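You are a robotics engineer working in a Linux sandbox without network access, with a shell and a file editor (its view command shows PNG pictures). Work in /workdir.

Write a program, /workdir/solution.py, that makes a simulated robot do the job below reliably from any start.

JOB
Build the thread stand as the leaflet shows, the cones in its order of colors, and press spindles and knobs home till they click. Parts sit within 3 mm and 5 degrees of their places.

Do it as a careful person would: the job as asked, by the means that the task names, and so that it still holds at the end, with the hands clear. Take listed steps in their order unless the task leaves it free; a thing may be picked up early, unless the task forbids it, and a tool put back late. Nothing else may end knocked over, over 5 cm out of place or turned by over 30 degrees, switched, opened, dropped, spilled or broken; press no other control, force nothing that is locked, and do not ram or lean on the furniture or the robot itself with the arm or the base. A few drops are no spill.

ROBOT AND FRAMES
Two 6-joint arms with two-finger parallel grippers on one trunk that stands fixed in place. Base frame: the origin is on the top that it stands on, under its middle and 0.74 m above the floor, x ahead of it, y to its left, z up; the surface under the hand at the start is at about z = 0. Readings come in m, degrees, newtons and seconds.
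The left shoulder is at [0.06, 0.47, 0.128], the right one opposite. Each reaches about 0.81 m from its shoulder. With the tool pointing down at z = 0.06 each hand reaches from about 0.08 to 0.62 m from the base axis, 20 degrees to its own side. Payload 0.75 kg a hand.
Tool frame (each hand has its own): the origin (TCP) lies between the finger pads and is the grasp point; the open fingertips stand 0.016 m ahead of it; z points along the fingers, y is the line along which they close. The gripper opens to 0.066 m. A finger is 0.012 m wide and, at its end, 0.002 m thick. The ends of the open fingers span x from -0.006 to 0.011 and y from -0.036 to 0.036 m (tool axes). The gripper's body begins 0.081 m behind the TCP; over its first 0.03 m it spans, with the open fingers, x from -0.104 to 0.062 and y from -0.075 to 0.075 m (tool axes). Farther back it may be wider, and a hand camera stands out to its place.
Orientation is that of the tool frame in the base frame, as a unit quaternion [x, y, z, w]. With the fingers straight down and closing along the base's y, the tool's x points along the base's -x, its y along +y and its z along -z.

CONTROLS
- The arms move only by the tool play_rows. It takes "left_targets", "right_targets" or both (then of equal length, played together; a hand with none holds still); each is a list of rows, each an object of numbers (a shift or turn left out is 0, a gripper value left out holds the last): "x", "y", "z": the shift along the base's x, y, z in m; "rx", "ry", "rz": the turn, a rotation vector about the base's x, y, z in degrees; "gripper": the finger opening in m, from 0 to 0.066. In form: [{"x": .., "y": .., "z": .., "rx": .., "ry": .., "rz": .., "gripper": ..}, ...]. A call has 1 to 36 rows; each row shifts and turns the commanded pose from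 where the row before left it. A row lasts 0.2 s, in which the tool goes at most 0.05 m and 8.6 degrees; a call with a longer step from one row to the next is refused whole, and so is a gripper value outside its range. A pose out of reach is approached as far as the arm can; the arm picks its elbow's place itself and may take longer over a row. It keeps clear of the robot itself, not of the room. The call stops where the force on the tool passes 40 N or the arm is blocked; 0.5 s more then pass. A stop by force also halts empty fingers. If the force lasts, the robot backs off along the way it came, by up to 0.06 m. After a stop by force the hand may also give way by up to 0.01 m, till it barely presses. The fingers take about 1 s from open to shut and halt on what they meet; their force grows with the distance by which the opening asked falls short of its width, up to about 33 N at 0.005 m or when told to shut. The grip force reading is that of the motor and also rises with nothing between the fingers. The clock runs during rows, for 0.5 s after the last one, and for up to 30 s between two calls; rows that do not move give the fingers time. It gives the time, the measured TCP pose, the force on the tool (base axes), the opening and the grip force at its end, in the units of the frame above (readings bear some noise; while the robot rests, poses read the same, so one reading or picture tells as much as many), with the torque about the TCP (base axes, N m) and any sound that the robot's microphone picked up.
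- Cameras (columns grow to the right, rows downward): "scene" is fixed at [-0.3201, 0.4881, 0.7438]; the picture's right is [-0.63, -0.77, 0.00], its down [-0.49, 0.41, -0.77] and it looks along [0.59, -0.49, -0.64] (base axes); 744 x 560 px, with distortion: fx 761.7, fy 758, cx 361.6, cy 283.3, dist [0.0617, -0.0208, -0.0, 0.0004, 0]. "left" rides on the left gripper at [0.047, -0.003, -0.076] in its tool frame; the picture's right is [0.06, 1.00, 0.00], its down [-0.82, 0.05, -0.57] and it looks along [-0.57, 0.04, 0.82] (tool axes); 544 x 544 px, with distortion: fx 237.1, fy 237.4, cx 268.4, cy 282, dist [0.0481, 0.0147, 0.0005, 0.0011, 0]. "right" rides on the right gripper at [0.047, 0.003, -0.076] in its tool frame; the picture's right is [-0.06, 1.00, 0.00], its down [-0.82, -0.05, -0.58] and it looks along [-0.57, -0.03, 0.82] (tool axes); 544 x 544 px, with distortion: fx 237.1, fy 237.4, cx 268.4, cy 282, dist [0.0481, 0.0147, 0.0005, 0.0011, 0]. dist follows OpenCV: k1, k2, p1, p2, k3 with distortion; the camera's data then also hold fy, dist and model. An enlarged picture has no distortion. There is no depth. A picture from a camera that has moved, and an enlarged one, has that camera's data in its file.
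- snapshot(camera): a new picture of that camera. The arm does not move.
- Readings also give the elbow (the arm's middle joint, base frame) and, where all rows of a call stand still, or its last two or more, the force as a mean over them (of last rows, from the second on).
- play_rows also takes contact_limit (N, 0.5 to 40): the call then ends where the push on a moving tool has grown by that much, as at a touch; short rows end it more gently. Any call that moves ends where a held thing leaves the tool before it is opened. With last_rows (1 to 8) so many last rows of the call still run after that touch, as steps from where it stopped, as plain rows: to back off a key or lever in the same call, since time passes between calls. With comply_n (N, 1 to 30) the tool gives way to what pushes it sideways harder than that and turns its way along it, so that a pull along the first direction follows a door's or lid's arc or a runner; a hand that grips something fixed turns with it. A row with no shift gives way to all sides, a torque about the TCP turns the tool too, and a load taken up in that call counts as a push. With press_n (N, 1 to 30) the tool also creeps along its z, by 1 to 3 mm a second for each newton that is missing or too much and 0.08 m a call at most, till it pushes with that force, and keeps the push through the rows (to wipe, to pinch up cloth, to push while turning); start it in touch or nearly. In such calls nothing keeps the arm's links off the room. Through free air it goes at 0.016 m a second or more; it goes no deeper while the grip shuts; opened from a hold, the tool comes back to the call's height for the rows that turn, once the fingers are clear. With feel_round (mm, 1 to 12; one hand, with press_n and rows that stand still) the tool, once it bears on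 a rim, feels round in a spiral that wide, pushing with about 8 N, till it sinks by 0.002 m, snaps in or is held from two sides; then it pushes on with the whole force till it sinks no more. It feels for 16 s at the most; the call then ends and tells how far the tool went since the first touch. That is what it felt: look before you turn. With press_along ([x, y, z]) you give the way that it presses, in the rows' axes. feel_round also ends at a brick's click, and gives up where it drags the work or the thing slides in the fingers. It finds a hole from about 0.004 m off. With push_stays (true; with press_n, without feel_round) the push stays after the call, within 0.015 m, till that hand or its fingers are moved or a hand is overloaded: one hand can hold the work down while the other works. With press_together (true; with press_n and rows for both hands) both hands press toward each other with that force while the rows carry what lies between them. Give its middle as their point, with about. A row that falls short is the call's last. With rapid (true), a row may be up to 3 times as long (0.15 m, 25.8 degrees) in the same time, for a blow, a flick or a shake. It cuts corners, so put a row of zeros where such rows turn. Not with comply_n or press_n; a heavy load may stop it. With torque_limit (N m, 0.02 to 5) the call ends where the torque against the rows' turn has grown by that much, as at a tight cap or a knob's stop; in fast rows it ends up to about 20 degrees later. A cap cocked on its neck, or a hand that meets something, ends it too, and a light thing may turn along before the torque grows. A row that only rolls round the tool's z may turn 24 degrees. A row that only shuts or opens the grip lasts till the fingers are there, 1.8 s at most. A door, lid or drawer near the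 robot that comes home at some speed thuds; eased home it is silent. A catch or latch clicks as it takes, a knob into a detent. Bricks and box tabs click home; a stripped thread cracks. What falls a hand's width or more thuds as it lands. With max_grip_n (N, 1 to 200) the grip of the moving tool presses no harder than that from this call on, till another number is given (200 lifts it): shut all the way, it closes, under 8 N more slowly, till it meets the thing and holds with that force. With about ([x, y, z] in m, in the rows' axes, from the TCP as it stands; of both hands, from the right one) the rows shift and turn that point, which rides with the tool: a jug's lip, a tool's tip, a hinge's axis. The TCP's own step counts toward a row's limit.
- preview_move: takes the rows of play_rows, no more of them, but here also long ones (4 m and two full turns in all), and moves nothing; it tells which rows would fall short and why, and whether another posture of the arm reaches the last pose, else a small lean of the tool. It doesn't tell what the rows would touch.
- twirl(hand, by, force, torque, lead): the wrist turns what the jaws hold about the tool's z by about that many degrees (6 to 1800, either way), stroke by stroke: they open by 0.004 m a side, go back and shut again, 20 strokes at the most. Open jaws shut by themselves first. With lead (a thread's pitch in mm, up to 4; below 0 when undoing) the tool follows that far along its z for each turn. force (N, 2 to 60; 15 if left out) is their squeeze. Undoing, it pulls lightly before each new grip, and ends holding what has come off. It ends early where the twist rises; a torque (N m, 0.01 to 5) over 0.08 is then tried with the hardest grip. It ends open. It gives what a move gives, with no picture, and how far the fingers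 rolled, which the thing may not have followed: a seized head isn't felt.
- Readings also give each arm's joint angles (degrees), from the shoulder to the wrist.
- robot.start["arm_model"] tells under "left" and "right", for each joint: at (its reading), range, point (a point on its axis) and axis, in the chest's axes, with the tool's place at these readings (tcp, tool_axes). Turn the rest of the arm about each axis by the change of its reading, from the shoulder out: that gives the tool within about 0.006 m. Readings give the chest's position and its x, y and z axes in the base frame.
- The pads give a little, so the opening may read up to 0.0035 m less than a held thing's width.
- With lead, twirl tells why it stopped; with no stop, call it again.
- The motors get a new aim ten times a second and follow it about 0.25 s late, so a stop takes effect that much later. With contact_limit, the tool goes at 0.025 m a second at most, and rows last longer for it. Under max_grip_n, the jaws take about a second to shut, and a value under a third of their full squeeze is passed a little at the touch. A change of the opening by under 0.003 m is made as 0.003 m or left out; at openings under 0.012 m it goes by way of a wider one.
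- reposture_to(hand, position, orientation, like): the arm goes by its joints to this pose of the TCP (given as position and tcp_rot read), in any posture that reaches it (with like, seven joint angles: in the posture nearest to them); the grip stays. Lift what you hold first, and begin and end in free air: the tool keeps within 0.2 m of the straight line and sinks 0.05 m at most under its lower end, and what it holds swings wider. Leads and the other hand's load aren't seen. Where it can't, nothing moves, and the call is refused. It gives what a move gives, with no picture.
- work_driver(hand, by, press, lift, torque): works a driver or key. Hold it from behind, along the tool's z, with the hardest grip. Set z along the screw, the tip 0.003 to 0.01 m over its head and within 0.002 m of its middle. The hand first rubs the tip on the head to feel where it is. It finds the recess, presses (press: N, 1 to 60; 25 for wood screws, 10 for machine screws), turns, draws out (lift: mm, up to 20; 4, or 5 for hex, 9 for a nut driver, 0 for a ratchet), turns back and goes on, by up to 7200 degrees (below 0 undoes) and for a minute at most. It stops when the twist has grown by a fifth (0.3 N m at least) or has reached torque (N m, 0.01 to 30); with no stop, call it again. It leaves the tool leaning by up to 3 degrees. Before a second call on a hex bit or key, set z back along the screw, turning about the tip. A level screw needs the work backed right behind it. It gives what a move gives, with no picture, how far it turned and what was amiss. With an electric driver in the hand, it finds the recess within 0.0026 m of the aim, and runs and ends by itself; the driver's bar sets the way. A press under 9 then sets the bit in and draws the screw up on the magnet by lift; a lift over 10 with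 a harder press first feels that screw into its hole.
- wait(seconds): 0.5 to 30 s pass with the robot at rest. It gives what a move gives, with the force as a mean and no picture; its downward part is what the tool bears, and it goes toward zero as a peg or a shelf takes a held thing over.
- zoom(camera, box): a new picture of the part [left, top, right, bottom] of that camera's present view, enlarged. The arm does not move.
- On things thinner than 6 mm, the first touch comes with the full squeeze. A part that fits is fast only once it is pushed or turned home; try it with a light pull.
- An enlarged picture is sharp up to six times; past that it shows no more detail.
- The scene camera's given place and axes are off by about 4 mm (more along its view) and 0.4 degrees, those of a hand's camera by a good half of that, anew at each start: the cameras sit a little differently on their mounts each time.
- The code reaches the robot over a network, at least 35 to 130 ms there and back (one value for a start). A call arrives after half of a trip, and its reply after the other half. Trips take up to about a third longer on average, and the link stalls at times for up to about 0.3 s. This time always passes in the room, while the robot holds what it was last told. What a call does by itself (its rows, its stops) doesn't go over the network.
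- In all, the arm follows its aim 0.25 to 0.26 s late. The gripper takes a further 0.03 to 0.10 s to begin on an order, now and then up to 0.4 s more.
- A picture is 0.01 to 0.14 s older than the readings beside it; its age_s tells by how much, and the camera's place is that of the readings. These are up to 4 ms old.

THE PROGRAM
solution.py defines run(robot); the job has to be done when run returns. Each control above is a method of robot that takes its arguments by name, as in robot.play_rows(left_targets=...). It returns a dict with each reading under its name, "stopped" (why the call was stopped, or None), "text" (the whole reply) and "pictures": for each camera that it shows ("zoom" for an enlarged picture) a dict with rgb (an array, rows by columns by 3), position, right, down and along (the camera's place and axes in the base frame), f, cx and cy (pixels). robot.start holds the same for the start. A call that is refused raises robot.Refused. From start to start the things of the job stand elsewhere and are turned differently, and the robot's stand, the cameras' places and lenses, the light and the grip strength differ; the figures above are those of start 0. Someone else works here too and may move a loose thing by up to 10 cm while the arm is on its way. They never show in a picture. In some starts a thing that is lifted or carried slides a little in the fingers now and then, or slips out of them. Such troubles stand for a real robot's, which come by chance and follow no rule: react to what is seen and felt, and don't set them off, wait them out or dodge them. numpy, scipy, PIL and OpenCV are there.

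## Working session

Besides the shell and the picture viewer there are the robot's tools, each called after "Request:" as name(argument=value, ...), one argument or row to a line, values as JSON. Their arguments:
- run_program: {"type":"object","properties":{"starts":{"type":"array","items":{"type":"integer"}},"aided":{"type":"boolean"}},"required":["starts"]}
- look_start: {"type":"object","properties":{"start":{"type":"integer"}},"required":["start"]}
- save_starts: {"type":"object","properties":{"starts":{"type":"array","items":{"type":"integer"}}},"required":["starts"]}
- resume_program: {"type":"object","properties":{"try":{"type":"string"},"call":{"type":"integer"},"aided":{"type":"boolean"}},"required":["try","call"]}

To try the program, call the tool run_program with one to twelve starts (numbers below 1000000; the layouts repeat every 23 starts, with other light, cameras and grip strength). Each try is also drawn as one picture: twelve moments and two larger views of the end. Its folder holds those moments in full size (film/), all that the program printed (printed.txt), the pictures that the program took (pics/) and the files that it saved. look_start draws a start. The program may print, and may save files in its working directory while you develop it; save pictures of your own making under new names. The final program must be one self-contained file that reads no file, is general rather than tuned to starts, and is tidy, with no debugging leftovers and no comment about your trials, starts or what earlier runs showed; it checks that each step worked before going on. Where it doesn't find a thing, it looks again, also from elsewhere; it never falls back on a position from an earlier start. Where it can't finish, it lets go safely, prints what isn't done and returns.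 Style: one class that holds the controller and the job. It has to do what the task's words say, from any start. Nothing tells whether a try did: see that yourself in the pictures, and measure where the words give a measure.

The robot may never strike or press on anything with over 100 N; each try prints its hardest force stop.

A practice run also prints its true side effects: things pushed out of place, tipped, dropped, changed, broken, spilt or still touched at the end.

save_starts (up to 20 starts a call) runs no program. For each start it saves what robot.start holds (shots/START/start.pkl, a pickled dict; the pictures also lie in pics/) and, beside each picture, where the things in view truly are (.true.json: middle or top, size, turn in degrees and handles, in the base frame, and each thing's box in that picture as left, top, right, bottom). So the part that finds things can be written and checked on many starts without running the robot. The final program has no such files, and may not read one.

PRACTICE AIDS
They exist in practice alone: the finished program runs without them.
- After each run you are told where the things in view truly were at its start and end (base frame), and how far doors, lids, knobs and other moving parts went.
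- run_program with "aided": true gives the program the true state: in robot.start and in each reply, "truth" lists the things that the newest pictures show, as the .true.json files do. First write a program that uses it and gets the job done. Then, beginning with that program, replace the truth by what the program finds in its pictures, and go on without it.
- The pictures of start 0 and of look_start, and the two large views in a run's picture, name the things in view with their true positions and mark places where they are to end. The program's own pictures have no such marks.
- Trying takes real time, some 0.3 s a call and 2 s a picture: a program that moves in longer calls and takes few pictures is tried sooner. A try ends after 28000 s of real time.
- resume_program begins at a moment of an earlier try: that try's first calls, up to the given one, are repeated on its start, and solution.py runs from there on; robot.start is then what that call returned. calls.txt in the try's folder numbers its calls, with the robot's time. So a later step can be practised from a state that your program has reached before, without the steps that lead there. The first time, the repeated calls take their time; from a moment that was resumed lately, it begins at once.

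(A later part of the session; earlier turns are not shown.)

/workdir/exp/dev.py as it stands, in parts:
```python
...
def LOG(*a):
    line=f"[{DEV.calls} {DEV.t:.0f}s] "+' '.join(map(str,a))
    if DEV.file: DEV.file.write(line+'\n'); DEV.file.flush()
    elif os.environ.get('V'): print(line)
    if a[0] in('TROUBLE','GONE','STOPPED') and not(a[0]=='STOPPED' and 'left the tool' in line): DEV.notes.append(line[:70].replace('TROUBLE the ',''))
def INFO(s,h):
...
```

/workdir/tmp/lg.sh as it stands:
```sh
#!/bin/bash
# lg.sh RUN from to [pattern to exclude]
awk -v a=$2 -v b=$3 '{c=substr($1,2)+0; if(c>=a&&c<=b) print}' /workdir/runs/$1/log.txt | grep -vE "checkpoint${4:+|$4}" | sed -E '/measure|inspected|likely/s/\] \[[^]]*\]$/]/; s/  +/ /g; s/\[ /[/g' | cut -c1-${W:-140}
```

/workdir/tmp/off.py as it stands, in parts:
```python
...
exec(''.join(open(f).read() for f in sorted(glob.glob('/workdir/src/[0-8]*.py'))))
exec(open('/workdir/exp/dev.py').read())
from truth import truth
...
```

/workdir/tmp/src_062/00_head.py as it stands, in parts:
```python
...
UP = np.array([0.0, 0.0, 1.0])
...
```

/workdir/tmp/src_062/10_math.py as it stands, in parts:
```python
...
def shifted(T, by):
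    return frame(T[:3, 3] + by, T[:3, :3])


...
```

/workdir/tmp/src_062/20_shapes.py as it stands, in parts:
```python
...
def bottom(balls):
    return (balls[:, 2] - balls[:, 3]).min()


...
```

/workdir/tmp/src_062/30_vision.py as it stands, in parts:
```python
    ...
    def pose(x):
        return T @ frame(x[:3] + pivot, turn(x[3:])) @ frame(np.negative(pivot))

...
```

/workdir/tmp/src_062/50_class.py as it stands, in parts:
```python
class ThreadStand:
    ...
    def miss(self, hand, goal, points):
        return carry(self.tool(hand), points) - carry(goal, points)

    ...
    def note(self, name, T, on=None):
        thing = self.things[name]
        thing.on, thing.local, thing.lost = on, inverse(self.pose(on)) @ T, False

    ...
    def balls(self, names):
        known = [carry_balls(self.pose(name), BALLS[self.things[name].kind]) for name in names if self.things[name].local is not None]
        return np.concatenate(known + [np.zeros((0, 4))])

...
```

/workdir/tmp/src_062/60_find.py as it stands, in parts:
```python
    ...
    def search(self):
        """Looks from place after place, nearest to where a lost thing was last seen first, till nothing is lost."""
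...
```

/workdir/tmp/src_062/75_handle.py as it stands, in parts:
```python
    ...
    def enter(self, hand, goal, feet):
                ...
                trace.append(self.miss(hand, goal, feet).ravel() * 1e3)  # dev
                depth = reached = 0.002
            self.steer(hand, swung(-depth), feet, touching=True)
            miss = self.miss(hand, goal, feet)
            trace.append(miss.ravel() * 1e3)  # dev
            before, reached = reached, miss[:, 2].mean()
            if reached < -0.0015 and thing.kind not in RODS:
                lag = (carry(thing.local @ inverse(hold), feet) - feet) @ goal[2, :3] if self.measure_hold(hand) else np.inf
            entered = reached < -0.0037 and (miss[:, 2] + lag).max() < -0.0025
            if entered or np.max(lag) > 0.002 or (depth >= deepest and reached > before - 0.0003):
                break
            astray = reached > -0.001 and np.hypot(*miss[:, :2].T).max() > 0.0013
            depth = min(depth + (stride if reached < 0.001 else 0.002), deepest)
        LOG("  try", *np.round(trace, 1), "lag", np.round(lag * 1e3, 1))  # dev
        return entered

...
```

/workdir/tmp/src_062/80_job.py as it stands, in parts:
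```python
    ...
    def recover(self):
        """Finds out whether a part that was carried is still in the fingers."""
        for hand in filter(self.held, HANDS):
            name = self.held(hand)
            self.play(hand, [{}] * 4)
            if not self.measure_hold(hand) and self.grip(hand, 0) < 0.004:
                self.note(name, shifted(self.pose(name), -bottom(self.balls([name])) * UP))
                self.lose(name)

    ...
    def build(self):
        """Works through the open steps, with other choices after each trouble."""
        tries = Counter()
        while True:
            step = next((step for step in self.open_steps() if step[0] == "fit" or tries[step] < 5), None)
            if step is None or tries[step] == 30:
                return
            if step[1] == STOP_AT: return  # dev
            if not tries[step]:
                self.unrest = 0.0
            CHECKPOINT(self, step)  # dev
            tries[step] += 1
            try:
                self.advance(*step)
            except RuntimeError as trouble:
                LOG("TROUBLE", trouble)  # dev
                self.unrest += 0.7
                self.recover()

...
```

View /workdir/tmp/m.png

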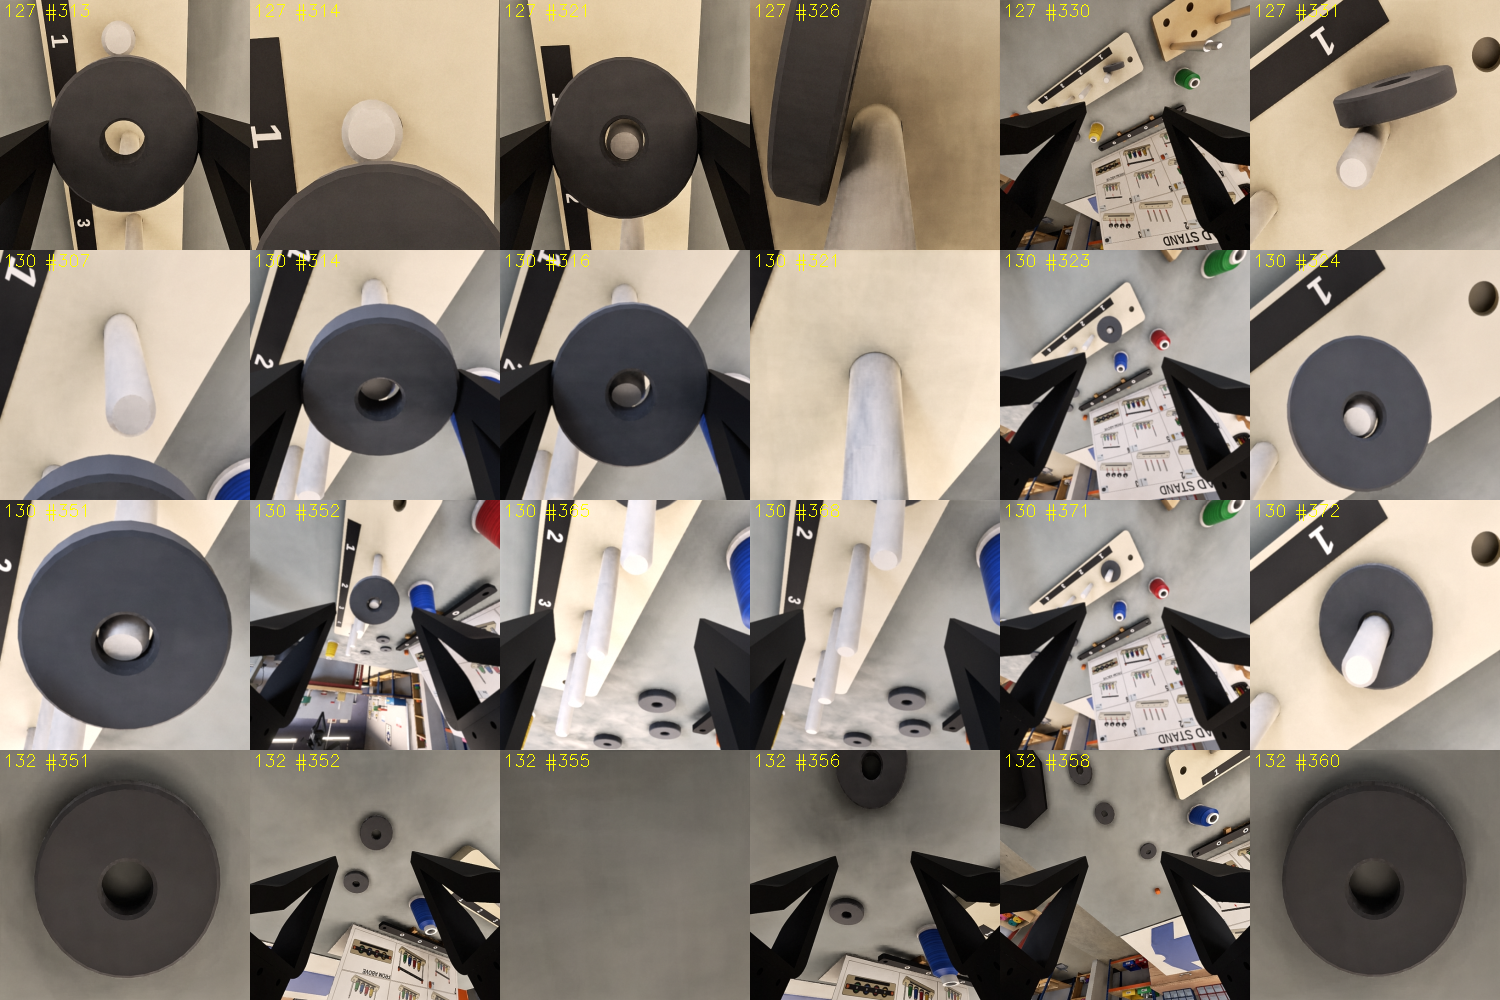

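```bash
cd /workdir && grep -h TROUBLE runs/05[2789]_start*/log.txt | sed -E 's/^\[[^]]*\] //; s/ [0-9]+//g; s/(red|green|blue|yellow) //; s/\(.*//' | sort | uniq -c | sort -rn; for f in $(grep -l "TROUBLE the pad . \(is not seen at\|did not go\)" runs/05[2-9]_start*/log.txt); do echo $f; grep -B9 "TROUBLE the pad . \(is not seen at\|did not go\)" $f | grep -E "try|lowered|TROUBLE|hold" | sed -E 's/  +/ /g; s/\[ /[/g' | cut -c1-170; done | head -70
```

```text
     25 TROUBLE no post can be taken
      6 TROUBLE the post did not go in
      4 TROUBLE the pad did not go in
      3 TROUBLE the spindle did not go in
      3 TROUBLE the right hand did not get there 
      3 TROUBLE the post did not go down
      3 TROUBLE the pad is not seen in the fingers
      2 TROUBLE the right hand did not reach the cone
      2 TROUBLE the post is not seen in its hole
      2 TROUBLE the bar is not seen in the fingers
      2 TROUBLE the bar did not go in
      1 TROUBLE the right hand met something 
      1 TROUBLE the right hand did not reach the bar
      1 TROUBLE the pad is not seen at its seat
      1 TROUBLE the left hand did not get there 
      1 TROUBLE the cone did not go in
runs/057_start88/log.txt
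[347 595s] hold pad 3 0.63 70 moved [0.13 0.22 0.62] [0.92 0.01 0.01] w 44.1
[350 602s] hold pad 3 0.59 65 moved [0.17 -0.05 -0.22] [-0.61 0.22 -0.01] w 44.1
[385 642s] hold pad 3 0.75 83 moved [-0.09 0.12 0.05] [0.42 -0.29 0. ] w 44.1
[385 642s] try [0.5 -0.1 3. ] [-0. -0.6 -0.6] [0.3 2.1 -0.8] [0.4 -0.3 1.6] [0.6 1.7 0.9] [0.4 0.1 2.2] [-0.4 1.2 2.1] [0.2 0.1 2.7] [-0.3 1.3 2.5] [-0.2 -0.4 1.1] [-0.2 
[386 644s] TROUBLE the pad 3 did not go in
runs/057_start90/log.txt
[260 462s] hold pad 3 0.54 61 moved [-0.21 0.2 0.33] [0.26 0.08 0.05] w 44.6
[263 471s] hold pad 3 0.55 62 moved [0.01 0.01 -0.01] [-0.3 0.3 -0.06] w 44.6
[315 536s] try [0.6 0. 1.1] [-0.5 -1.4 -0.4] [-0.3 -0.3 2.2] [1. 0.8 2.4] [-0.2 -0.4 2.9] [1.1 1.9 1.7] [0.2 -0.4 3.4] [-0.3 -1.5 0.2] [0.3 0. 2.3] [1.7 2.3 3.2] [0.2 0.1
[316 537s] TROUBLE the pad 3 did not go in
runs/057_start91/log.txt
[265 446s] hold pad 3 0.66 74 moved [-0.02 -0.01 0.04] [-0.26 0.31 -0.04] w 44.1
[286 469s] hold pad 3 0.53 60 moved [-1.15 -0.12 6.16] [1. -0.01 0.18] w 44.1
[286 469s] try [0. -0.8 3.1] [0.4 2.1 1.4] [-0.3 -0.1 2.5] [-0. 3.3 -1.4] [-0.2 2.6 -4.5] lag [-6.3]
[289 477s] lowered [0.82 4.75 5.33] F[1.7 3.5 2. ] w43.3 stop=None
[292 479s] TROUBLE the pad 3 is not seen at its seat
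runs/058_start100/log.txt
[308 520s] hold pad 3 0.73 85 moved [-0.91 -0.47 0.58] [0.81 0.04 0.02] w 44.7
[311 526s] hold pad 3 0.61 71 moved [-0.07 -0.01 0.08] [0.37 -0.07 0.01] w 44.7
[319 534s] hold pad 3 0.69 80 moved [0.06 -0.07 -0.24] [-0.01 0.15 0. ] w 44.7
[321 535s] hold pad 3 0.41 46 moved [-0.2 -0.01 -4.02] [2.36 -0.46 0.12] w 44.7
[321 535s] try [0.3 0.3 2.2] [0.8 0.3 -1.4] [1.2 1.6 -2. ] [-0.9 0.9 -6. ] lag [4.3]
[322 539s] TROUBLE the pad 3 did not go in
runs/059_start114/log.txt
[342 553s] hold pad 1 0.65 74 moved [-0.5 0.22 0.92] [1.11 -0.17 0.01] w 43.8
[345 561s] hold pad 1 0.68 77 moved [0.15 -0.06 -0.27] [-0.31 0.21 -0. ] w 43.8
[364 582s] hold pad 1 0.69 79 moved [0.4 -0.14 -0.51] [-1. 0.92 0. ] w 43.8
[366 584s] hold pad 1 0.81 94 moved [-0.45 0.09 0.53] [1.32 -0.43 0. ] w 43.8
[366 584s] try [-0. -0.5 1.9] [0.6 1.6 -0.5] [0.3 0.5 2.7] [-0.1 -0.2 2.5] [-0.1 0.2 1. ] [-0.4 0.3 -1.4] [1. 0.1 -3.3] [0. -0.3 -3.4] lag [-0.]
[367 585s] TROUBLE the pad 1 did not go in
```

```bash
cd /workdir && python3 - <<'EOF'
import glob,re,collections,numpy as np
D=collections.defaultdict(list); LO=collections.defaultdict(list)
for f in sorted(glob.glob('/workdir/runs/05[26789]_start*/log.txt')):
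    kind=None
    for l in open(f):
        if '] mate ' in l: kind=[k for k in('pad','cone','knob','bar','post','spindle') if k in l][0]
        if '  try ' in l and kind in('pad','cone','knob','bar'):
            v=[float(x) for x in re.findall(r'-?\d+\.?\d*|inf',l.split('lag')[1])]; D[kind].append((min(v),max(v)))
        if 'lowered' in l and kind=='pad':
            LO[kind].append((float(re.search(r' w(\S+)',l).group(1)),'left the' in l))
for k,v in D.items():
    v=np.array(v); print(k,len(v),np.sort(v[:,0])[:8],np.sort(v[:,1])[-8:])
w=np.array([x[0] for x in LO['pad']]); print(np.percentile(w,[0,5,50,95,100]),sum(x[1] for x in LO['pad']))
EOF
grep -h "pinch" runs/059_start1*/log.txt | awk '{print $4,$5}' | python3 -c "
import sys,numpy as np
a=np.array([list(map(float,l.split())) for l in sys.stdin]); print(np.percentile(a,[0,5,25,50,75,95,100],axis=0).round(1))"
```

```text
pad 233 [-6.3 -3.1 -1.4 -1.  -0.6 -0.6 -0.6 -0.6] [0.9 0.9 1.  1.5 1.9 2.7 3.3 4.3]
cone 229 [-4.2 -3.9 -0.1 -0.1 -0.1 -0.1 -0.1 -0.1] [-0.  -0.  -0.  -0.  -0.  -0.   0.   0.1]
bar 57 [-2.7 -2.6 -0.3 -0.3 -0.3 -0.3 -0.2 -0.2] [0.2 0.2 0.2 0.2 0.2 0.3 2.7 2.8]
knob 110 [-1.5 -1.3 -0.2 -0.2 -0.2 -0.1 -0.1 -0.1] [-0.  -0.  -0.  -0.   0.  -0.   0.1  0.1]
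[43.  43.2 44.4 44.8 45.1] 3
[[43.   0.6]
 [43.2  0.7]
 [43.7  1. ]
 [44.2  1.4]
 [44.7  1.8]
 [45.   2.6]
 [45.1  3.4]]
```

```bash
cd /workdir && python3 - <<'EOF'
p='src/75_handle.py'; s=open(p).read()
old='''            entered = reached < -0.0037 and (miss[:, 2] + lag).max() < -0.0025
            if entered or np.max(lag) > 0.002 or (depth'''
new='''            slipping = np.abs(lag).max() > 0.002
            entered = not slipping and reached < -0.0037 and (miss[:, 2] + lag).max() < -0.0025
            if entered or slipping or (depth'''
assert old in s; s=s.replace(old,new); open(p,'w').write(s)
p='src/80_job.py'; s=open(p).read()
old='''                LOG("TROUBLE", trouble)  # dev
'''
new=old+'''                print(f"Trying again: {trouble}.")
'''
assert old in s; s=s.replace(old,new)
old='''                self.note(name, shifted(self.pose(name), -bottom(self.balls([name])) * UP))
'''
new='''                print(f"The {name} has left the fingers.")
'''+old
assert old in s; s=s.replace(old,new); open(p,'w').write(s)
EOF
grep -n "print" exp/dev.py; python3 - <<'EOF'
p='/workdir/exp/dev.py'; s=open(p).read()
s=s.replace("if a[0] in('TROUBLE','GONE','STOPPED')","if a[0] in('GONE','STOPPED')")
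open(p,'w').write(s)
EOF
./build.sh exp/full.py
```

```text
4:np.set_printoptions(precision=2,suppress=True,linewidth=200)
48:    elif os.environ.get('V'): print(line)
85:    print('; '.join(DEV.notes[:10])); print(msg,f'calls {DEV.calls} cpu {time.process_time()-t:.0f}')
2102 solution.py
```

Request:
run_program(
  starts=[133,134,135,136,137,138,139,140,141,142,143,144],
)

```text
start 133: the program ran to its end; ended at 1089 s after 702 calls; force stops 0; side effects: none; picture: runs/063_start133/film.png
truly, at the start (base frame, m): thread stand base middle [0.224, -0.05, 0.011], turned -90.0 degrees; felt pad middle [0.195, -0.418, 0.005], turned 65.0 degrees; embroidery cone middle [0.035, 0.125, 0.035], turned 122.0 degrees; felt pad middle [0.199, -0.264, 0.005], turned -16.0 degrees; embroidery cone middle [0.411, 0.137, 0.035], turned -62.0 degrees; felt pad middle [0.393, -0.44, 0.005], turned -98.0 degrees; embroidery cone middle [0.047, -0.112, 0.035], turned 5.0 degrees; felt pad middle [0.336, -0.344, 0.005], turned 90.0 degrees; embroidery cone middle [0.306, -0.131, 0.035], turned 177.0 degrees; thread guide bar middle [0.408, -0.098, 0.017], turned -94.0 degrees; guide post middle [0.233, 0.334, 0.091], turned -101.0 degrees; guide post middle [0.216, 0.245, 0.091], turned -101.0 degrees; spindle middle [0.19, 0.342, 0.053], turned -101.0 degrees; spindle middle [0.181, 0.298, 0.053], turned -101.0 degrees; spindle middle [0.173, 0.254, 0.053], turned -101.0 degrees; spindle middle [0.225, 0.29, 0.053], turned -101.0 degrees
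truly, at the end (base frame, m): thread stand base middle [0.224, -0.05, 0.011], turned -90.0 degrees; felt pad middle [0.23, -0.144, 0.026], turned 143.0 degrees; embroidery cone middle [0.23, 0.044, 0.066], turned 129.0 degrees; felt pad middle [0.23, -0.081, 0.026], turned -9.0 degrees; embroidery cone middle [0.23, -0.02, 0.066], turned -91.0 degrees; embroidery cone middle [0.23, -0.08, 0.066], turned -13.0 degrees; embroidery cone middle [0.23, -0.143, 0.066], turned -165.0 degrees; thread guide bar middle [0.23, -0.05, 0.161], turned -90.0 degrees; guide post middle [0.23, 0.098, 0.092], turned -129.0 degrees; guide post middle [0.23, -0.198, 0.092], turned -178.0 degrees; spindle middle [0.23, -0.143, 0.054], turned 150.0 degrees; post knob middle [0.23, -0.198, 0.175], turned -13.0 degrees; post knob middle [0.23, 0.098, 0.175], turned -97.0 degrees; parts block middle [0.202, 0.293, 0.012], turned -100.0 degrees

finished calls 702 cpu 118

start 134: the program ran to its end; ended at 1214 s after 752 calls; force stops 0; side effects: none; picture: runs/063_start134/film.png
truly, at the start (base frame, m): thread stand base middle [0.131, 0.05, 0.011], turned 89.0 degrees; felt pad middle [0.076, -0.258, 0.005], turned 23.0 degrees; embroidery cone middle [0.28, 0.19, 0.035], turned 12.0 degrees; felt pad middle [0.349, -0.12, 0.005], turned -83.0 degrees; embroidery cone middle [0.352, 0.325, 0.035], turned -163.0 degrees; felt pad middle [0.195, -0.225, 0.005], turned -80.0 degrees; embroidery cone middle [0.274, -0.272, 0.035], turned -155.0 degrees; felt pad middle [0.436, -0.283, 0.005], turned -10.0 degrees; embroidery cone middle [0.292, -0.027, 0.035], turned -112.0 degrees; thread guide bar middle [0.4, 0.086, 0.017], turned -92.0 degrees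; guide post middle [0.274, 0.428, 0.091], turned -105.0 degrees; guide post middle [0.251, 0.341, 0.091], turned -105.0 degrees; spindle middle [0.232, 0.439, 0.053], turned -105.0 degrees; spindle middle [0.22, 0.396, 0.053], turned -105.0 degrees; spindle middle [0.208, 0.352, 0.053], turned -105.0 degrees; spindle middle [0.263, 0.384, 0.053], turned -105.0 degrees
truly, at the end (base frame, m): thread stand base middle [0.131, 0.05, 0.011], turned 89.0 degrees; felt pad middle [0.126, 0.081, 0.026], turned -120.0 degrees; embroidery cone middle [0.124, -0.043, 0.066], turned -96.0 degrees; felt pad middle [0.126, 0.142, 0.026], turned -180.0 degrees; embroidery cone middle [0.125, 0.02, 0.066], turned 143.0 degrees; felt pad middle [0.124, -0.044, 0.026], turned -122.0 degrees; embroidery cone middle [0.124, 0.081, 0.066], turned -122.0 degrees; felt pad middle [0.125, 0.019, 0.026], turned 44.0 degrees; embroidery cone middle [0.126, 0.143, 0.066], turned -129.0 degrees; thread guide bar middle [0.124, 0.05, 0.161], turned -90.0 degrees; guide post middle [0.124, -0.098, 0.092], turned -175.0 degrees; guide post middle [0.126, 0.198, 0.092], turned -146.0 degrees; spindle middle [0.125, 0.019, 0.054], turned -178.0 degrees; spindle middle [0.125, 0.081, 0.054], turned 170.0 degrees; spindle middle [0.124, -0.043, 0.054], turned 172.0 degrees; spindle middle [0.126, 0.143, 0.054], turned 132.0 degrees
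Trying again: the yellow cone is not seen in the fingers.
The yellow cone has left the fingers.

finished calls 752 cpu 134

start 135: the program ran to its end; ended at 1106 s after 713 calls; force stops 0; side effects: none; picture: runs/063_start135/film.png
truly, at the start (base frame, m): thread stand base middle [0.143, 0.034, 0.011], turned -85.0 degrees; felt pad middle [0.363, -0.32, 0.005], turned 82.0 degrees; embroidery cone middle [0.28, -0.055, 0.035], turned -143.0 degrees; felt pad middle [0.064, -0.322, 0.005], turned 175.0 degrees; embroidery cone middle [0.261, 0.106, 0.035], turned -113.0 degrees; felt pad middle [0.254, -0.174, 0.005], turned -172.0 degrees; embroidery cone middle [0.364, -0.126, 0.035], turned -123.0 degrees; felt pad middle [0.272, -0.332, 0.005], turned 115.0 degrees; embroidery cone middle [0.338, 0.133, 0.035], turned 179.0 degrees; thread guide bar middle [0.434, -0.076, 0.017], turned -91.0 degrees; guide post middle [0.302, 0.334, 0.091], turned -104.0 degrees; guide post middle [0.281, 0.247, 0.091], turned -104.0 degrees; spindle middle [0.259, 0.345, 0.053], turned -104.0 degrees; spindle middle [0.249, 0.301, 0.053], turned -104.0 degrees; spindle middle [0.238, 0.257, 0.053], turned -104.0 degrees; spindle middle [0.291, 0.291, 0.053], turned -104.0 degrees
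truly, at the end (base frame, m): thread stand base middle [0.143, 0.034, 0.011], turned -85.0 degrees; felt pad middle [0.146, 0.065, 0.026], turned 5.0 degrees; embroidery cone middle [0.141, 0.127, 0.066], turned -144.0 degrees; felt pad middle [0.157, -0.059, 0.026], turned 174.0 degrees; embroidery cone middle [0.146, 0.064, 0.066], turned -137.0 degrees; felt pad middle [0.141, 0.126, 0.026], turned 43.0 degrees; embroidery cone middle [0.152, 0.004, 0.066], turned -67.0 degrees; felt pad middle [0.152, 0.004, 0.026], turned 140.0 degrees; embroidery cone middle [0.157, -0.059, 0.066], turned 132.0 degrees; thread guide bar middle [0.149, 0.034, 0.161], turned -85.0 degrees; guide post middle [0.136, 0.181, 0.092], turned -152.0 degrees; guide post middle [0.162, -0.114, 0.092], turned -141.0 degrees; spindle middle [0.157, -0.059, 0.054], turned -158.0 degrees; spindle middle [0.146, 0.065, 0.054], turned 175.0 degrees; spindle middle [0.152, 0.003, 0.054], turned -171.0 degrees; spindle middle [0.141, 0.127, 0.054], turned -50.0 degrees

finished calls 713 cpu 99

start 136: the program ran to its end; ended at 1091 s after 706 calls; force stops 0; side effects: none; picture: runs/063_start136/film.png
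truly, at the start (base frame, m): thread stand base middle [0.304, -0.022, 0.011], turned -90.0 degrees; felt pad middle [0.138, -0.24, 0.005], turned 99.0 degrees; embroidery cone middle [0.078, 0.112, 0.035], turned 91.0 degrees; felt pad middle [0.405, -0.148, 0.005], turned -4.0 degrees; embroidery cone middle [0.302, 0.203, 0.035], turned -27.0 degrees; felt pad middle [0.255, -0.286, 0.005], turned -98.0 degrees; embroidery cone middle [0.434, -0.232, 0.035], turned -170.0 degrees; felt pad middle [0.363, -0.324, 0.005], turned 89.0 degrees; embroidery cone middle [0.39, 0.254, 0.035], turned 143.0 degrees; thread guide bar middle [0.466, 0.035, 0.017], turned -89.0 degrees; guide post middle [0.253, 0.381, 0.091], turned -100.0 degrees; guide post middle [0.238, 0.292, 0.091], turned -100.0 degrees; spindle middle [0.21, 0.388, 0.053], turned -100.0 degrees; spindle middle [0.202, 0.343, 0.053], turned -100.0 degrees; spindle middle [0.195, 0.299, 0.053], turned -100.0 degrees; spindle middle [0.245, 0.336, 0.053], turned -100.0 degrees
truly, at the end (base frame, m): thread stand base middle [0.304, -0.022, 0.011], turned -90.0 degrees; felt pad middle [0.31, 0.009, 0.026], turned -39.0 degrees; embroidery cone middle [0.309, 0.071, 0.066], turned 109.0 degrees; felt pad middle [0.311, -0.115, 0.026], turned 73.0 degrees; embroidery cone middle [0.31, 0.01, 0.066], turned -45.0 degrees; felt pad middle [0.31, 0.071, 0.026], turned 120.0 degrees; embroidery cone middle [0.309, -0.053, 0.066], turned -133.0 degrees; felt pad middle [0.31, -0.053, 0.026], turned 120.0 degrees; embroidery cone middle [0.31, -0.114, 0.066], turned 66.0 degrees; thread guide bar middle [0.31, -0.022, 0.161], turned -90.0 degrees; guide post middle [0.309, 0.126, 0.092], turned -130.0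 degrees; guide post middle [0.311, -0.17, 0.092], turned 110.0 degrees; spindle middle [0.31, -0.053, 0.054], turned -123.0 degrees; spindle middle [0.31, 0.009, 0.054], turned -147.0 degrees; spindle middle [0.31, -0.115, 0.054], turned 166.0 degrees; spindle middle [0.31, 0.071, 0.054], turned -89.0 degrees

finished calls 706 cpu 98

start 137: the program ran to its end; ended at 1187 s after 732 calls; force stops 0; side effects: none; picture: runs/063_start137/film.png
truly, at the start (base frame, m): thread stand base middle [0.196, 0.039, 0.011], turned 117.0 degrees; felt pad middle [0.286, -0.424, 0.005], turned 7.0 degrees; embroidery cone middle [0.379, 0.067, 0.035], turned 136.0 degrees; felt pad middle [0.129, -0.297, 0.005], turned 38.0 degrees; embroidery cone middle [0.406, 0.279, 0.035], turned 120.0 degrees; felt pad middle [0.297, -0.34, 0.005], turned -60.0 degrees; embroidery cone middle [0.094, -0.174, 0.035], turned 75.0 degrees; felt pad middle [0.426, -0.211, 0.005], turned -119.0 degrees; embroidery cone middle [0.122, 0.309, 0.035], turned -76.0 degrees; thread guide bar middle [0.454, 0.001, 0.017], turned -88.0 degrees; guide post middle [0.299, 0.354, 0.091], turned -73.0 degrees; guide post middle [0.326, 0.268, 0.091], turned -73.0 degrees; spindle middle [0.257, 0.34, 0.053], turned -73.0 degrees; spindle middle [0.27, 0.297, 0.053], turned -73.0 degrees; spindle middle [0.284, 0.254, 0.053], turned -73.0 degrees; spindle middle [0.312, 0.311, 0.053], turned -73.0 degrees
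truly, at the end (base frame, m): thread stand base middle [0.196, 0.039, 0.011], turned 117.0 degrees; felt pad middle [0.204, 0.009, 0.026], turned 53.0 degrees; embroidery cone middle [0.232, -0.047, 0.066], turned 109.0 degrees; felt pad middle [0.232, -0.047, 0.026], turned 59.0 degrees; embroidery cone middle [0.204, 0.009, 0.066], turned 105.0 degrees; felt pad middle [0.176, 0.064, 0.026], turned 144.0 degrees; embroidery cone middle [0.176, 0.064, 0.066], turned 84.0 degrees; felt pad middle [0.148, 0.119, 0.026], turned 127.0 degrees; embroidery cone middle [0.149, 0.119, 0.066], turned -78.0 degrees; thread guide bar middle [0.19, 0.036, 0.161], turned -63.0 degrees; guide post middle [0.124, 0.168, 0.092], turned -123.0 degrees; guide post middle [0.257, -0.096, 0.092], turned -111.0 degrees; spindle middle [0.232, -0.047, 0.054], turned -123.0 degrees; spindle middle [0.176, 0.064, 0.054], turned 14.0 degrees; spindle middle [0.204, 0.008, 0.054], turned -164.0 degrees; spindle middle [0.148, 0.119, 0.054], turned -107.0 degrees
Trying again: the pad 1 is not seen in the fingers.
The pad 1 has left the fingers.
Trying again: the pad 2 is not seen in the fingers.
The pad 2 has left the fingers.

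finished calls 732 cpu 117

start 138: the program ran to its end; ended at 1088 s after 690 calls; force stops 0; side effects: none; picture: runs/063_start138/film.png
truly, at the start (base frame, m): thread stand base middle [0.269, 0.007, 0.011], turned -92.0 degrees; felt pad middle [0.379, -0.1, 0.005], turned 95.0 degrees; embroidery cone middle [0.373, 0.015, 0.035], turned 2.0 degrees; felt pad middle [0.424, -0.404, 0.005], turned -24.0 degrees; embroidery cone middle [0.104, 0.11, 0.035], turned 20.0 degrees; felt pad middle [0.418, -0.273, 0.005], turned 145.0 degrees; embroidery cone middle [0.393, -0.185, 0.035], turned -100.0 degrees; felt pad middle [0.02, -0.132, 0.005], turned 139.0 degrees; embroidery cone middle [0.255, -0.258, 0.035], turned 167.0 degrees; thread guide bar middle [0.449, 0.023, 0.017], turned -87.0 degrees; guide post middle [0.281, 0.314, 0.091], turned -117.0 degrees; guide post middle [0.241, 0.233, 0.091], turned -117.0 degrees; spindle middle [0.242, 0.334, 0.053], turned -117.0 degrees; spindle middle [0.222, 0.293, 0.053], turned -117.0 degrees; spindle middle [0.202, 0.253, 0.053], turned -117.0 degrees; spindle middle [0.261, 0.274, 0.053], turned -117.0 degrees
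truly, at the end (base frame, m): thread stand base middle [0.269, 0.007, 0.011], turned -92.0 degrees; felt pad middle [0.272, -0.087, 0.026], turned 99.0 degrees; embroidery cone middle [0.279, 0.099, 0.066], turned 9.0 degrees; felt pad middle [0.276, 0.038, 0.026], turned -100.0 degrees; embroidery cone middle [0.277, 0.038, 0.066], turned 36.0 degrees; felt pad middle [0.275, -0.024, 0.026], turned 127.0 degrees; embroidery cone middle [0.275, -0.025, 0.066], turned -60.0 degrees; felt pad middle [0.278, 0.1, 0.026], turned -161.0 degrees; embroidery cone middle [0.272, -0.086, 0.066], turned -178.0 degrees; thread guide bar middle [0.275, 0.007, 0.161], turned -92.0 degrees; guide post middle [0.28, 0.154, 0.092], turned -136.0 degrees; guide post middle [0.271, -0.141, 0.092], turned 176.0 degrees; spindle middle [0.272, -0.086, 0.054], turned -125.0 degrees; spindle middle [0.276, 0.038, 0.054], turned -150.0 degrees; spindle middle [0.274, -0.024, 0.054], turned -162.0 degrees; spindle middle [0.278, 0.1, 0.054], turned -91.0 degrees

finished calls 690 cpu 98

start 139: the program ran to its end; ended at 1032 s after 668 calls; force stops 0; side effects: none; picture: runs/063_start139/film.png
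truly, at the start (base frame, m): thread stand base middle [0.262, -0.024, 0.011], turned -87.0 degrees; felt pad middle [0.4, -0.06, 0.005], turned 110.0 degrees; embroidery cone middle [0.328, -0.312, 0.035], turned 16.0 degrees; felt pad middle [0.159, -0.339, 0.005], turned 75.0 degrees; embroidery cone middle [0.309, 0.249, 0.035], turned -86.0 degrees; felt pad middle [0.445, -0.171, 0.005], turned -73.0 degrees; embroidery cone middle [0.141, -0.249, 0.035], turned -74.0 degrees; felt pad middle [0.425, -0.431, 0.005], turned 124.0 degrees; embroidery cone middle [0.122, 0.136, 0.035], turned -126.0 degrees; thread guide bar middle [0.473, 0.059, 0.017], turned -86.0 degrees; guide post middle [0.227, 0.373, 0.091], turned -85.0 degrees; guide post middle [0.235, 0.283, 0.091], turned -85.0 degrees; spindle middle [0.183, 0.369, 0.053], turned -85.0 degrees; spindle middle [0.187, 0.324, 0.053], turned -85.0 degrees; spindle middle [0.191, 0.28, 0.053], turned -85.0 degrees; spindle middle [0.231, 0.328, 0.053], turned -85.0 degrees
truly, at the end (base frame, m): thread stand base middle [0.262, -0.024, 0.011], turned -87.0 degrees; felt pad middle [0.263, 0.069, 0.026], turned 102.0 degrees; embroidery cone middle [0.263, 0.07, 0.066], turned 47.0 degrees; felt pad middle [0.272, -0.117, 0.026], turned 46.0 degrees; embroidery cone middle [0.266, 0.008, 0.066], turned 30.0 degrees; felt pad middle [0.266, 0.007, 0.026], turned 17.0 degrees; embroidery cone middle [0.27, -0.054, 0.066], turned -78.0 degrees; felt pad middle [0.27, -0.054, 0.026], turned 166.0 degrees; embroidery cone middle [0.273, -0.116, 0.066], turned -155.0 degrees; thread guide bar middle [0.268, -0.024, 0.161], turned -87.0 degrees; guide post middle [0.261, 0.124, 0.092], turned -123.0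 degrees; guide post middle [0.275, -0.172, 0.092], turned -158.0 degrees; spindle middle [0.27, -0.055, 0.054], turned -153.0 degrees; spindle middle [0.266, 0.007, 0.054], turned -155.0 degrees; spindle middle [0.273, -0.117, 0.054], turned 158.0 degrees; spindle middle [0.263, 0.069, 0.054], turned -41.0 degrees

finished calls 668 cpu 89

start 140: the program ran to its end; ended at 1137 s after 712 calls; force stops 0; side effects: none; picture: runs/063_start140/film.png
truly, at the start (base frame, m): thread stand base middle [0.296, -0.018, 0.011], turned -89.0 degrees; felt pad middle [0.382, -0.292, 0.005], turned 57.0 degrees; embroidery cone middle [0.507, -0.227, 0.035], turned 78.0 degrees; felt pad middle [0.082, -0.218, 0.005], turned 67.0 degrees; embroidery cone middle [0.123, 0.105, 0.035], turned -98.0 degrees; embroidery cone middle [0.387, 0.191, 0.035], turned 109.0 degrees; felt pad middle [0.27, -0.433, 0.005], turned -153.0 degrees; embroidery cone middle [0.396, 0.303, 0.035], turned 81.0 degrees; thread guide bar middle [0.466, -0.022, 0.017], turned -92.0 degrees; guide post middle [0.319, 0.344, 0.091], turned -116.0 degrees; guide post middle [0.279, 0.263, 0.091], turned -116.0 degrees; spindle middle [0.279, 0.363, 0.053], turned -116.0 degrees; spindle middle [0.259, 0.323, 0.053], turned -116.0 degrees; spindle middle [0.239, 0.283, 0.053], turned -116.0 degrees; spindle middle [0.299, 0.303, 0.053], turned -116.0 degrees; post knob middle [0.399, -0.174, 0.01], turned 162.0 degrees
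truly, at the end (base frame, m): thread stand base middle [0.296, -0.018, 0.011], turned -89.0 degrees; felt pad middle [0.303, -0.048, 0.026], turned 88.0 degrees; embroidery cone middle [0.3, 0.075, 0.066], turned 122.0 degrees; felt pad middle [0.301, 0.014, 0.026], turned -71.0 degrees; embroidery cone middle [0.302, 0.013, 0.066], turned -80.0 degrees; felt pad middle [0.3, 0.076, 0.026], turned -23.0 degrees; embroidery cone middle [0.302, -0.049, 0.066], turned 80.0 degrees; felt pad middle [0.304, -0.11, 0.026], turned -110.0 degrees; embroidery cone middle [0.304, -0.111, 0.066], turned 137.0 degrees; thread guide bar middle [0.303, -0.017, 0.161], turned -89.0 degrees; guide post middle [0.299, 0.131, 0.092], turned -146.0 degrees; guide post middle [0.305, -0.166, 0.092], turned -159.0 degrees; spindle middle [0.304, -0.11, 0.054], turned -116.0 degrees; spindle middle [0.301, 0.014, 0.054], turned -158.0 degrees; spindle middle [0.3, 0.076, 0.054], turned -87.0 degrees; post knob middle [0.305, -0.165, 0.175], turned -131.0 degrees

finished calls 712 cpu 84

start 141: the program ran to its end; ended at 1130 s after 697 calls; force stops 0; side effects: none; picture: runs/063_start141/film.png
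truly, at the start (base frame, m): thread stand base middle [0.224, -0.05, 0.011], turned -90.0 degrees; felt pad middle [0.169, -0.354, 0.005], turned 22.0 degrees; embroidery cone middle [0.238, 0.196, 0.035], turned -63.0 degrees; felt pad middle [0.313, -0.292, 0.005], turned 52.0 degrees; embroidery cone middle [0.287, 0.268, 0.035], turned 165.0 degrees; felt pad middle [0.45, -0.412, 0.005], turned 57.0 degrees; embroidery cone middle [0.336, -0.103, 0.035], turned 165.0 degrees; felt pad middle [0.445, -0.325, 0.005], turned 121.0 degrees; embroidery cone middle [0.032, -0.091, 0.035], turned -20.0 degrees; thread guide bar middle [0.408, -0.001, 0.017], turned -97.0 degrees; guide post middle [0.127, 0.312, 0.091], turned -71.0 degrees; guide post middle [0.156, 0.227, 0.091], turned -71.0 degrees; spindle middle [0.085, 0.298, 0.053], turned -71.0 degrees; spindle middle [0.1, 0.255, 0.053], turned -71.0 degrees; spindle middle [0.114, 0.213, 0.053], turned -71.0 degrees; spindle middle [0.141, 0.269, 0.053], turned -71.0 degrees
truly, at the end (base frame, m): thread stand base middle [0.224, -0.05, 0.011], turned -90.0 degrees; felt pad middle [0.23, -0.143, 0.026], turned 54.0 degrees; embroidery cone middle [0.229, 0.043, 0.066], turned -68.0 degrees; felt pad middle [0.23, 0.043, 0.026], turned -49.0 degrees; embroidery cone middle [0.231, -0.018, 0.066], turned 140.0 degrees; felt pad middle [0.229, -0.019, 0.026], turned 138.0 degrees; embroidery cone middle [0.229, -0.082, 0.066], turned -177.0 degrees; felt pad middle [0.23, -0.081, 0.026], turned 159.0 degrees; embroidery cone middle [0.229, -0.144, 0.066], turned -39.0 degrees; thread guide bar middle [0.23, -0.05, 0.161], turned -90.0 degrees; guide post middle [0.23, 0.098, 0.092], turned -66.0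 degrees; guide post middle [0.23, -0.198, 0.092], turned -18.0 degrees; spindle middle [0.23, -0.081, 0.054], turned -126.0 degrees; spindle middle [0.23, -0.019, 0.054], turned 96.0 degrees; spindle middle [0.23, -0.143, 0.054], turned 160.0 degrees; spindle middle [0.23, 0.043, 0.054], turned -94.0 degrees

finished calls 697 cpu 109

start 142: the program ran to its end; ended at 1085 s after 690 calls; force stops 0; side effects: none; picture: runs/063_start142/film.png
truly, at the start (base frame, m): thread stand base middle [0.218, -0.045, 0.011], turned -91.0 degrees; felt pad middle [0.347, -0.198, 0.005], turned -61.0 degrees; embroidery cone middle [0.578, -0.285, 0.035], turned 26.0 degrees; felt pad middle [0.1, -0.337, 0.005], turned 117.0 degrees; embroidery cone middle [0.381, 0.09, 0.035], turned -100.0 degrees; felt pad middle [0.261, -0.271, 0.005], turned 56.0 degrees; embroidery cone middle [0.458, -0.337, 0.035], turned -175.0 degrees; felt pad middle [0.28, -0.359, 0.005], turned -99.0 degrees; embroidery cone middle [0.338, 0.19, 0.035], turned -140.0 degrees; thread guide bar middle [0.462, 0.023, 0.017], turned -97.0 degrees; guide post middle [0.25, 0.288, 0.091], turned -92.0 degrees; guide post middle [0.247, 0.198, 0.091], turned -92.0 degrees; spindle middle [0.206, 0.289, 0.053], turned -92.0 degrees; spindle middle [0.204, 0.244, 0.053], turned -92.0 degrees; spindle middle [0.203, 0.199, 0.053], turned -92.0 degrees; spindle middle [0.248, 0.243, 0.053], turned -92.0 degrees
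truly, at the end (base frame, m): thread stand base middle [0.218, -0.045, 0.011], turned -91.0 degrees; felt pad middle [0.225, -0.014, 0.026], turned -54.0 degrees; embroidery cone middle [0.225, 0.048, 0.066], turned 78.0 degrees; felt pad middle [0.222, -0.137, 0.026], turned 122.0 degrees; embroidery cone middle [0.225, -0.013, 0.066], turned -119.0 degrees; felt pad middle [0.224, -0.075, 0.026], turned 39.0 degrees; embroidery cone middle [0.224, -0.076, 0.066], turned -134.0 degrees; felt pad middle [0.225, 0.048, 0.026], turned 164.0 degrees; embroidery cone middle [0.222, -0.138, 0.066], turned -112.0 degrees; thread guide bar middle [0.224, -0.045, 0.161], turned -91.0 degrees; guide post middle [0.222, -0.193, 0.092], turned -111.0 degrees; guide post middle [0.226, 0.103, 0.092], turned -98.0 degrees; spindle middle [0.223, -0.138, 0.054], turned -127.0 degrees; spindle middle [0.223, -0.076, 0.054], turned -125.0 degrees; spindle middle [0.224, -0.014, 0.054], turned -165.0 degrees; spindle middle [0.225, 0.048, 0.054], turned -92.0 degrees

finished calls 690 cpu 102

start 143: the program ran to its end; ended at 682 s after 419 calls; force stops 0; side effects: none; picture: runs/063_start143/film.png
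truly, at the start (base frame, m): thread stand base middle [0.131, 0.048, 0.011], turned 81.0 degrees; felt pad middle [0.476, -0.26, 0.005], turned 148.0 degrees; embroidery cone middle [0.331, -0.104, 0.035], turned -105.0 degrees; felt pad middle [0.457, -0.121, 0.005], turned 127.0 degrees; embroidery cone middle [0.357, 0.12, 0.035], turned 33.0 degrees; felt pad middle [0.33, -0.02, 0.005], turned 99.0 degrees; embroidery cone middle [0.313, 0.217, 0.035], turned -75.0 degrees; felt pad middle [0.29, -0.324, 0.005], turned 25.0 degrees; embroidery cone middle [0.305, -0.211, 0.035], turned -7.0 degrees; thread guide bar middle [0.475, 0.029, 0.017], turned -92.0 degrees; guide post middle [0.247, 0.394, 0.091], turned -68.0 degrees; guide post middle [0.281, 0.31, 0.091], turned -68.0 degrees; spindle middle [0.206, 0.377, 0.053], turned -68.0 degrees; spindle middle [0.223, 0.335, 0.053], turned -68.0 degrees; spindle middle [0.24, 0.294, 0.053], turned -68.0 degrees; spindle middle [0.264, 0.352, 0.053], turned -68.0 degrees
truly, at the end (base frame, m): thread stand base middle [0.131, 0.048, 0.011], turned 81.0 degrees; felt pad middle [0.12, 0.018, 0.026], turned -164.0 degrees; embroidery cone middle [0.331, -0.104, 0.035], turned -105.0 degrees; felt pad middle [0.457, -0.121, 0.005], turned 127.0 degrees; embroidery cone middle [0.357, 0.12, 0.035], turned 33.0 degrees; felt pad middle [0.138, 0.141, 0.026], turned 83.0 degrees; embroidery cone middle [0.313, 0.217, 0.035], turned -75.0 degrees; felt pad middle [0.129, 0.079, 0.026], turned -77.0 degrees; embroidery cone middle [0.305, -0.211, 0.035], turned -7.0 degrees; thread guide bar middle [0.475, 0.029, 0.017], turned -92.0 degrees; guide post middle [0.246, 0.396, 0.091], turned -68.0 degrees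; guide post middle [0.279, 0.312, 0.091], turned -68.0 degrees; spindle middle [0.111, -0.043, 0.054], turned -168.0 degrees; spindle middle [0.129, 0.079, 0.054], turned 7.0 degrees; spindle middle [0.12, 0.018, 0.054], turned -171.0 degrees; spindle middle [0.139, 0.14, 0.054], turned -102.0 degrees

GAVE UP: [('fit', 'pad', 1), ('fit', 'cone', 1)] calls 419 cpu 89

start 144: the program ran to its end; ended at 1258 s after 757 calls; force stops 0; side effects: none; picture: runs/063_start144/film.png
truly, at the start (base frame, m): thread stand base middle [0.249, 0.077, 0.011], turned 101.0 degrees; felt pad middle [0.501, -0.204, 0.005], turned -115.0 degrees; embroidery cone middle [0.271, -0.345, 0.035], turned 35.0 degrees; felt pad middle [0.36, -0.181, 0.005], turned -172.0 degrees; embroidery cone middle [0.366, 0.324, 0.035], turned 143.0 degrees; felt pad middle [0.102, -0.211, 0.005], turned 19.0 degrees; embroidery cone middle [0.18, -0.229, 0.035], turned 100.0 degrees; felt pad middle [0.167, -0.352, 0.005], turned -96.0 degrees; embroidery cone middle [0.36, 0.184, 0.035], turned 2.0 degrees; thread guide bar middle [0.415, 0.05, 0.017], turned -90.0 degrees; guide post middle [0.114, 0.306, 0.091], turned -89.0 degrees; guide post middle [0.115, 0.216, 0.091], turned -89.0 degrees; spindle middle [0.07, 0.305, 0.053], turned -89.0 degrees; spindle middle [0.07, 0.26, 0.053], turned -89.0 degrees; spindle middle [0.071, 0.215, 0.053], turned -89.0 degrees; spindle middle [0.114, 0.261, 0.053], turned -89.0 degrees
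truly, at the end (base frame, m): thread stand base middle [0.249, 0.077, 0.011], turned 101.0 degrees; felt pad middle [0.249, 0.045, 0.026], turned 97.0 degrees; embroidery cone middle [0.26, -0.016, 0.066], turned 64.0 degrees; felt pad middle [0.225, 0.167, 0.026], turned -116.0 degrees; embroidery cone middle [0.249, 0.045, 0.066], turned 147.0 degrees; felt pad middle [0.237, 0.106, 0.026], turned 38.0 degrees; embroidery cone middle [0.236, 0.106, 0.066], turned 174.0 degrees; felt pad middle [0.26, -0.015, 0.026], turned -93.0 degrees; embroidery cone middle [0.226, 0.166, 0.066], turned -6.0 degrees; thread guide bar middle [0.243, 0.076, 0.161], turned -79.0 degrees; guide post middle [0.214, 0.221, 0.092], turned -68.0 degrees; guide post middle [0.271, -0.07, 0.092], turned -82.0 degrees; spindle middle [0.26, -0.015, 0.054], turned -150.0 degrees; spindle middle [0.237, 0.106, 0.054], turned 22.0 degrees; spindle middle [0.249, 0.045, 0.054], turned -12.0 degrees; spindle middle [0.225, 0.167, 0.054], turned -91.0 degrees

finished calls 757 cpu 146
```

```bash
cd /workdir; W=170 tmp/lg.sh 063_start143 335 420 "pinch|width" | head -40; grep -c checkpoint runs/063_start143/log.txt; tail -5 runs/063_start143/log.txt | cut -c1-160
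```

```text
[337 588s] spotted pad 4 [459.64 -126.54 -0.75] 0.56 61
[337 588s] measure base 0.0 0 [0. 0. 0.] [0. 0.]
[337 588s] pick pad 4 right lean 10 cost 1.2 gape 0.064 [-30. 0. 0. -30. 0. 40.]
[339 591s] measure pad 4 0.19 22 [-0.54 1.75 -2.16] [-0.03 0.01]
[340 591s] spotted pad 4 [458.74 -125.4 -1.99] 0.5 59
[340 591s] pick pad 4 right lean 10 cost 2.5 gape 0.064 [-25.98 15. 0. -25.98 15. 40. ]
[342 595s] measure pad 4 0.25 30 [0.73 0.98 -1.44] [-0.01 0.04]
[345 598s] spotted pad 4 [459.74 -125.95 -2.23] 0.59 65
[345 598s] measure base 0.0 0 [0. 0. 0.] [0. 0.]
[345 598s] pick pad 4 right lean 10 cost 1.1 gape 0.064 [-30. 0. 0. -30. 0. 40.]
[347 602s] measure pad 4 0.25 29 [-0.41 1.3 -0.8 ] [-0.01 0.01]
[348 602s] spotted pad 4 [458.94 -125.34 -2.65] 0.48 57
[348 602s] pick pad 4 right lean 10 cost 1.0 gape 0.064 [-30. 0. 0. -30. 0. 40.]
[350 605s] measure pad 4 0.22 26 [0.3 0.73 -0.89] [-0. 0.01]
[351 605s] spotted pad 4 [459.08 -125.24 -3.29] 0.42 50
[351 605s] pick pad 4 right lean 10 cost 1.0 gape 0.064 [-30. 0. 0. -30. 0. 40.]
[353 608s] measure pad 4 0.23 28 [0.06 0.74 -0.4 ] [-0.01 -0. ]
[356 611s] measure base 0.0 0 [0. 0. 0.] [0. 0.]
[356 611s] likely pad 0.69 [458.64 -128.06 24.96]
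[356 611s] likely pad 0.46 [514.57 -64.84 23.88]
[356 611s] likely pad 0.45 [513.83 -106.26 23.33]
[356 611s] likely pad 0.45 [527.98 -206.48 32.48]
[357 611s] inspected pad 4 1 0.53 [459.68 -125.26 0.97]
[358 611s] inspected pad 4 1 0.2 [456.88 -130.91 25.46]
[359 611s] inspected pad 4 1 0.46 [513.73 -43.1 27.47]
[360 611s] inspected pad 4 1 0.33 [518.31 -131.17 25.63]
[362 616s] spotted pad 4 [459.06 -125.88 -3.14] 0.65 78
[362 616s] measure base 0.0 0 [0. 0. 0.] [0. 0.]
[362 616s] pick pad 4 right lean 10 cost 0.9 gape 0.064 [-30. 0. 0. -30. 0. 40.]
[364 620s] measure pad 4 0.25 29 [0.33 1.62 -0.04] [-0.01 0.01]
[365 620s] spotted pad 4 [459.44 -124.85 -3.66] 0.42 49
[365 620s] pick pad 4 right lean 10 cost 1.0 gape 0.064 [-30. 0. 0. -30. 0. 40.]
[367 623s] measure pad 4 0.26 31 [-0.05 0.52 0.17] [-0.01 0.02]
[370 626s] spotted pad 4 [459.94 -125.92 -3.52] 0.57 63
[370 626s] measure base 0.0 0 [0. 0. 0.] [0. 0.]
[370 626s] pick pad 4 right lean 10 cost 1.1 gape 0.064 [-30. 0. 0. -30. 0. 40.]
[372 629s] measure pad 4 0.26 31 [-0.57 1.37 0.37] [-0.01 0.01]
[373 629s] spotted pad 4 [459.04 -125.05 -3.36] 0.45 53
[373 629s] pick pad 4 right lean 10 cost 1.0 gape 0.064 [-30. 0. 0. -30. 0. 40.]
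[375 633s] measure pad 4 0.24 28 [0.12 0.35 -0.05] [0. -0.]
50
[414 673s] checkpoint ('fit', 'pad', 1)
[416 676s] spotted pad 4 [ 456.39 -127.92   -3.27] 0.42 52
[416 676s]   measure base 0.0 0 [0. 0. 0.] [0. 0.] [3.  3.  0.8]
[419 682s] GAVE UP: [('fit', 'pad', 1), ('fit', 'cone', 1)]
[419 682s] checkpoint end
```

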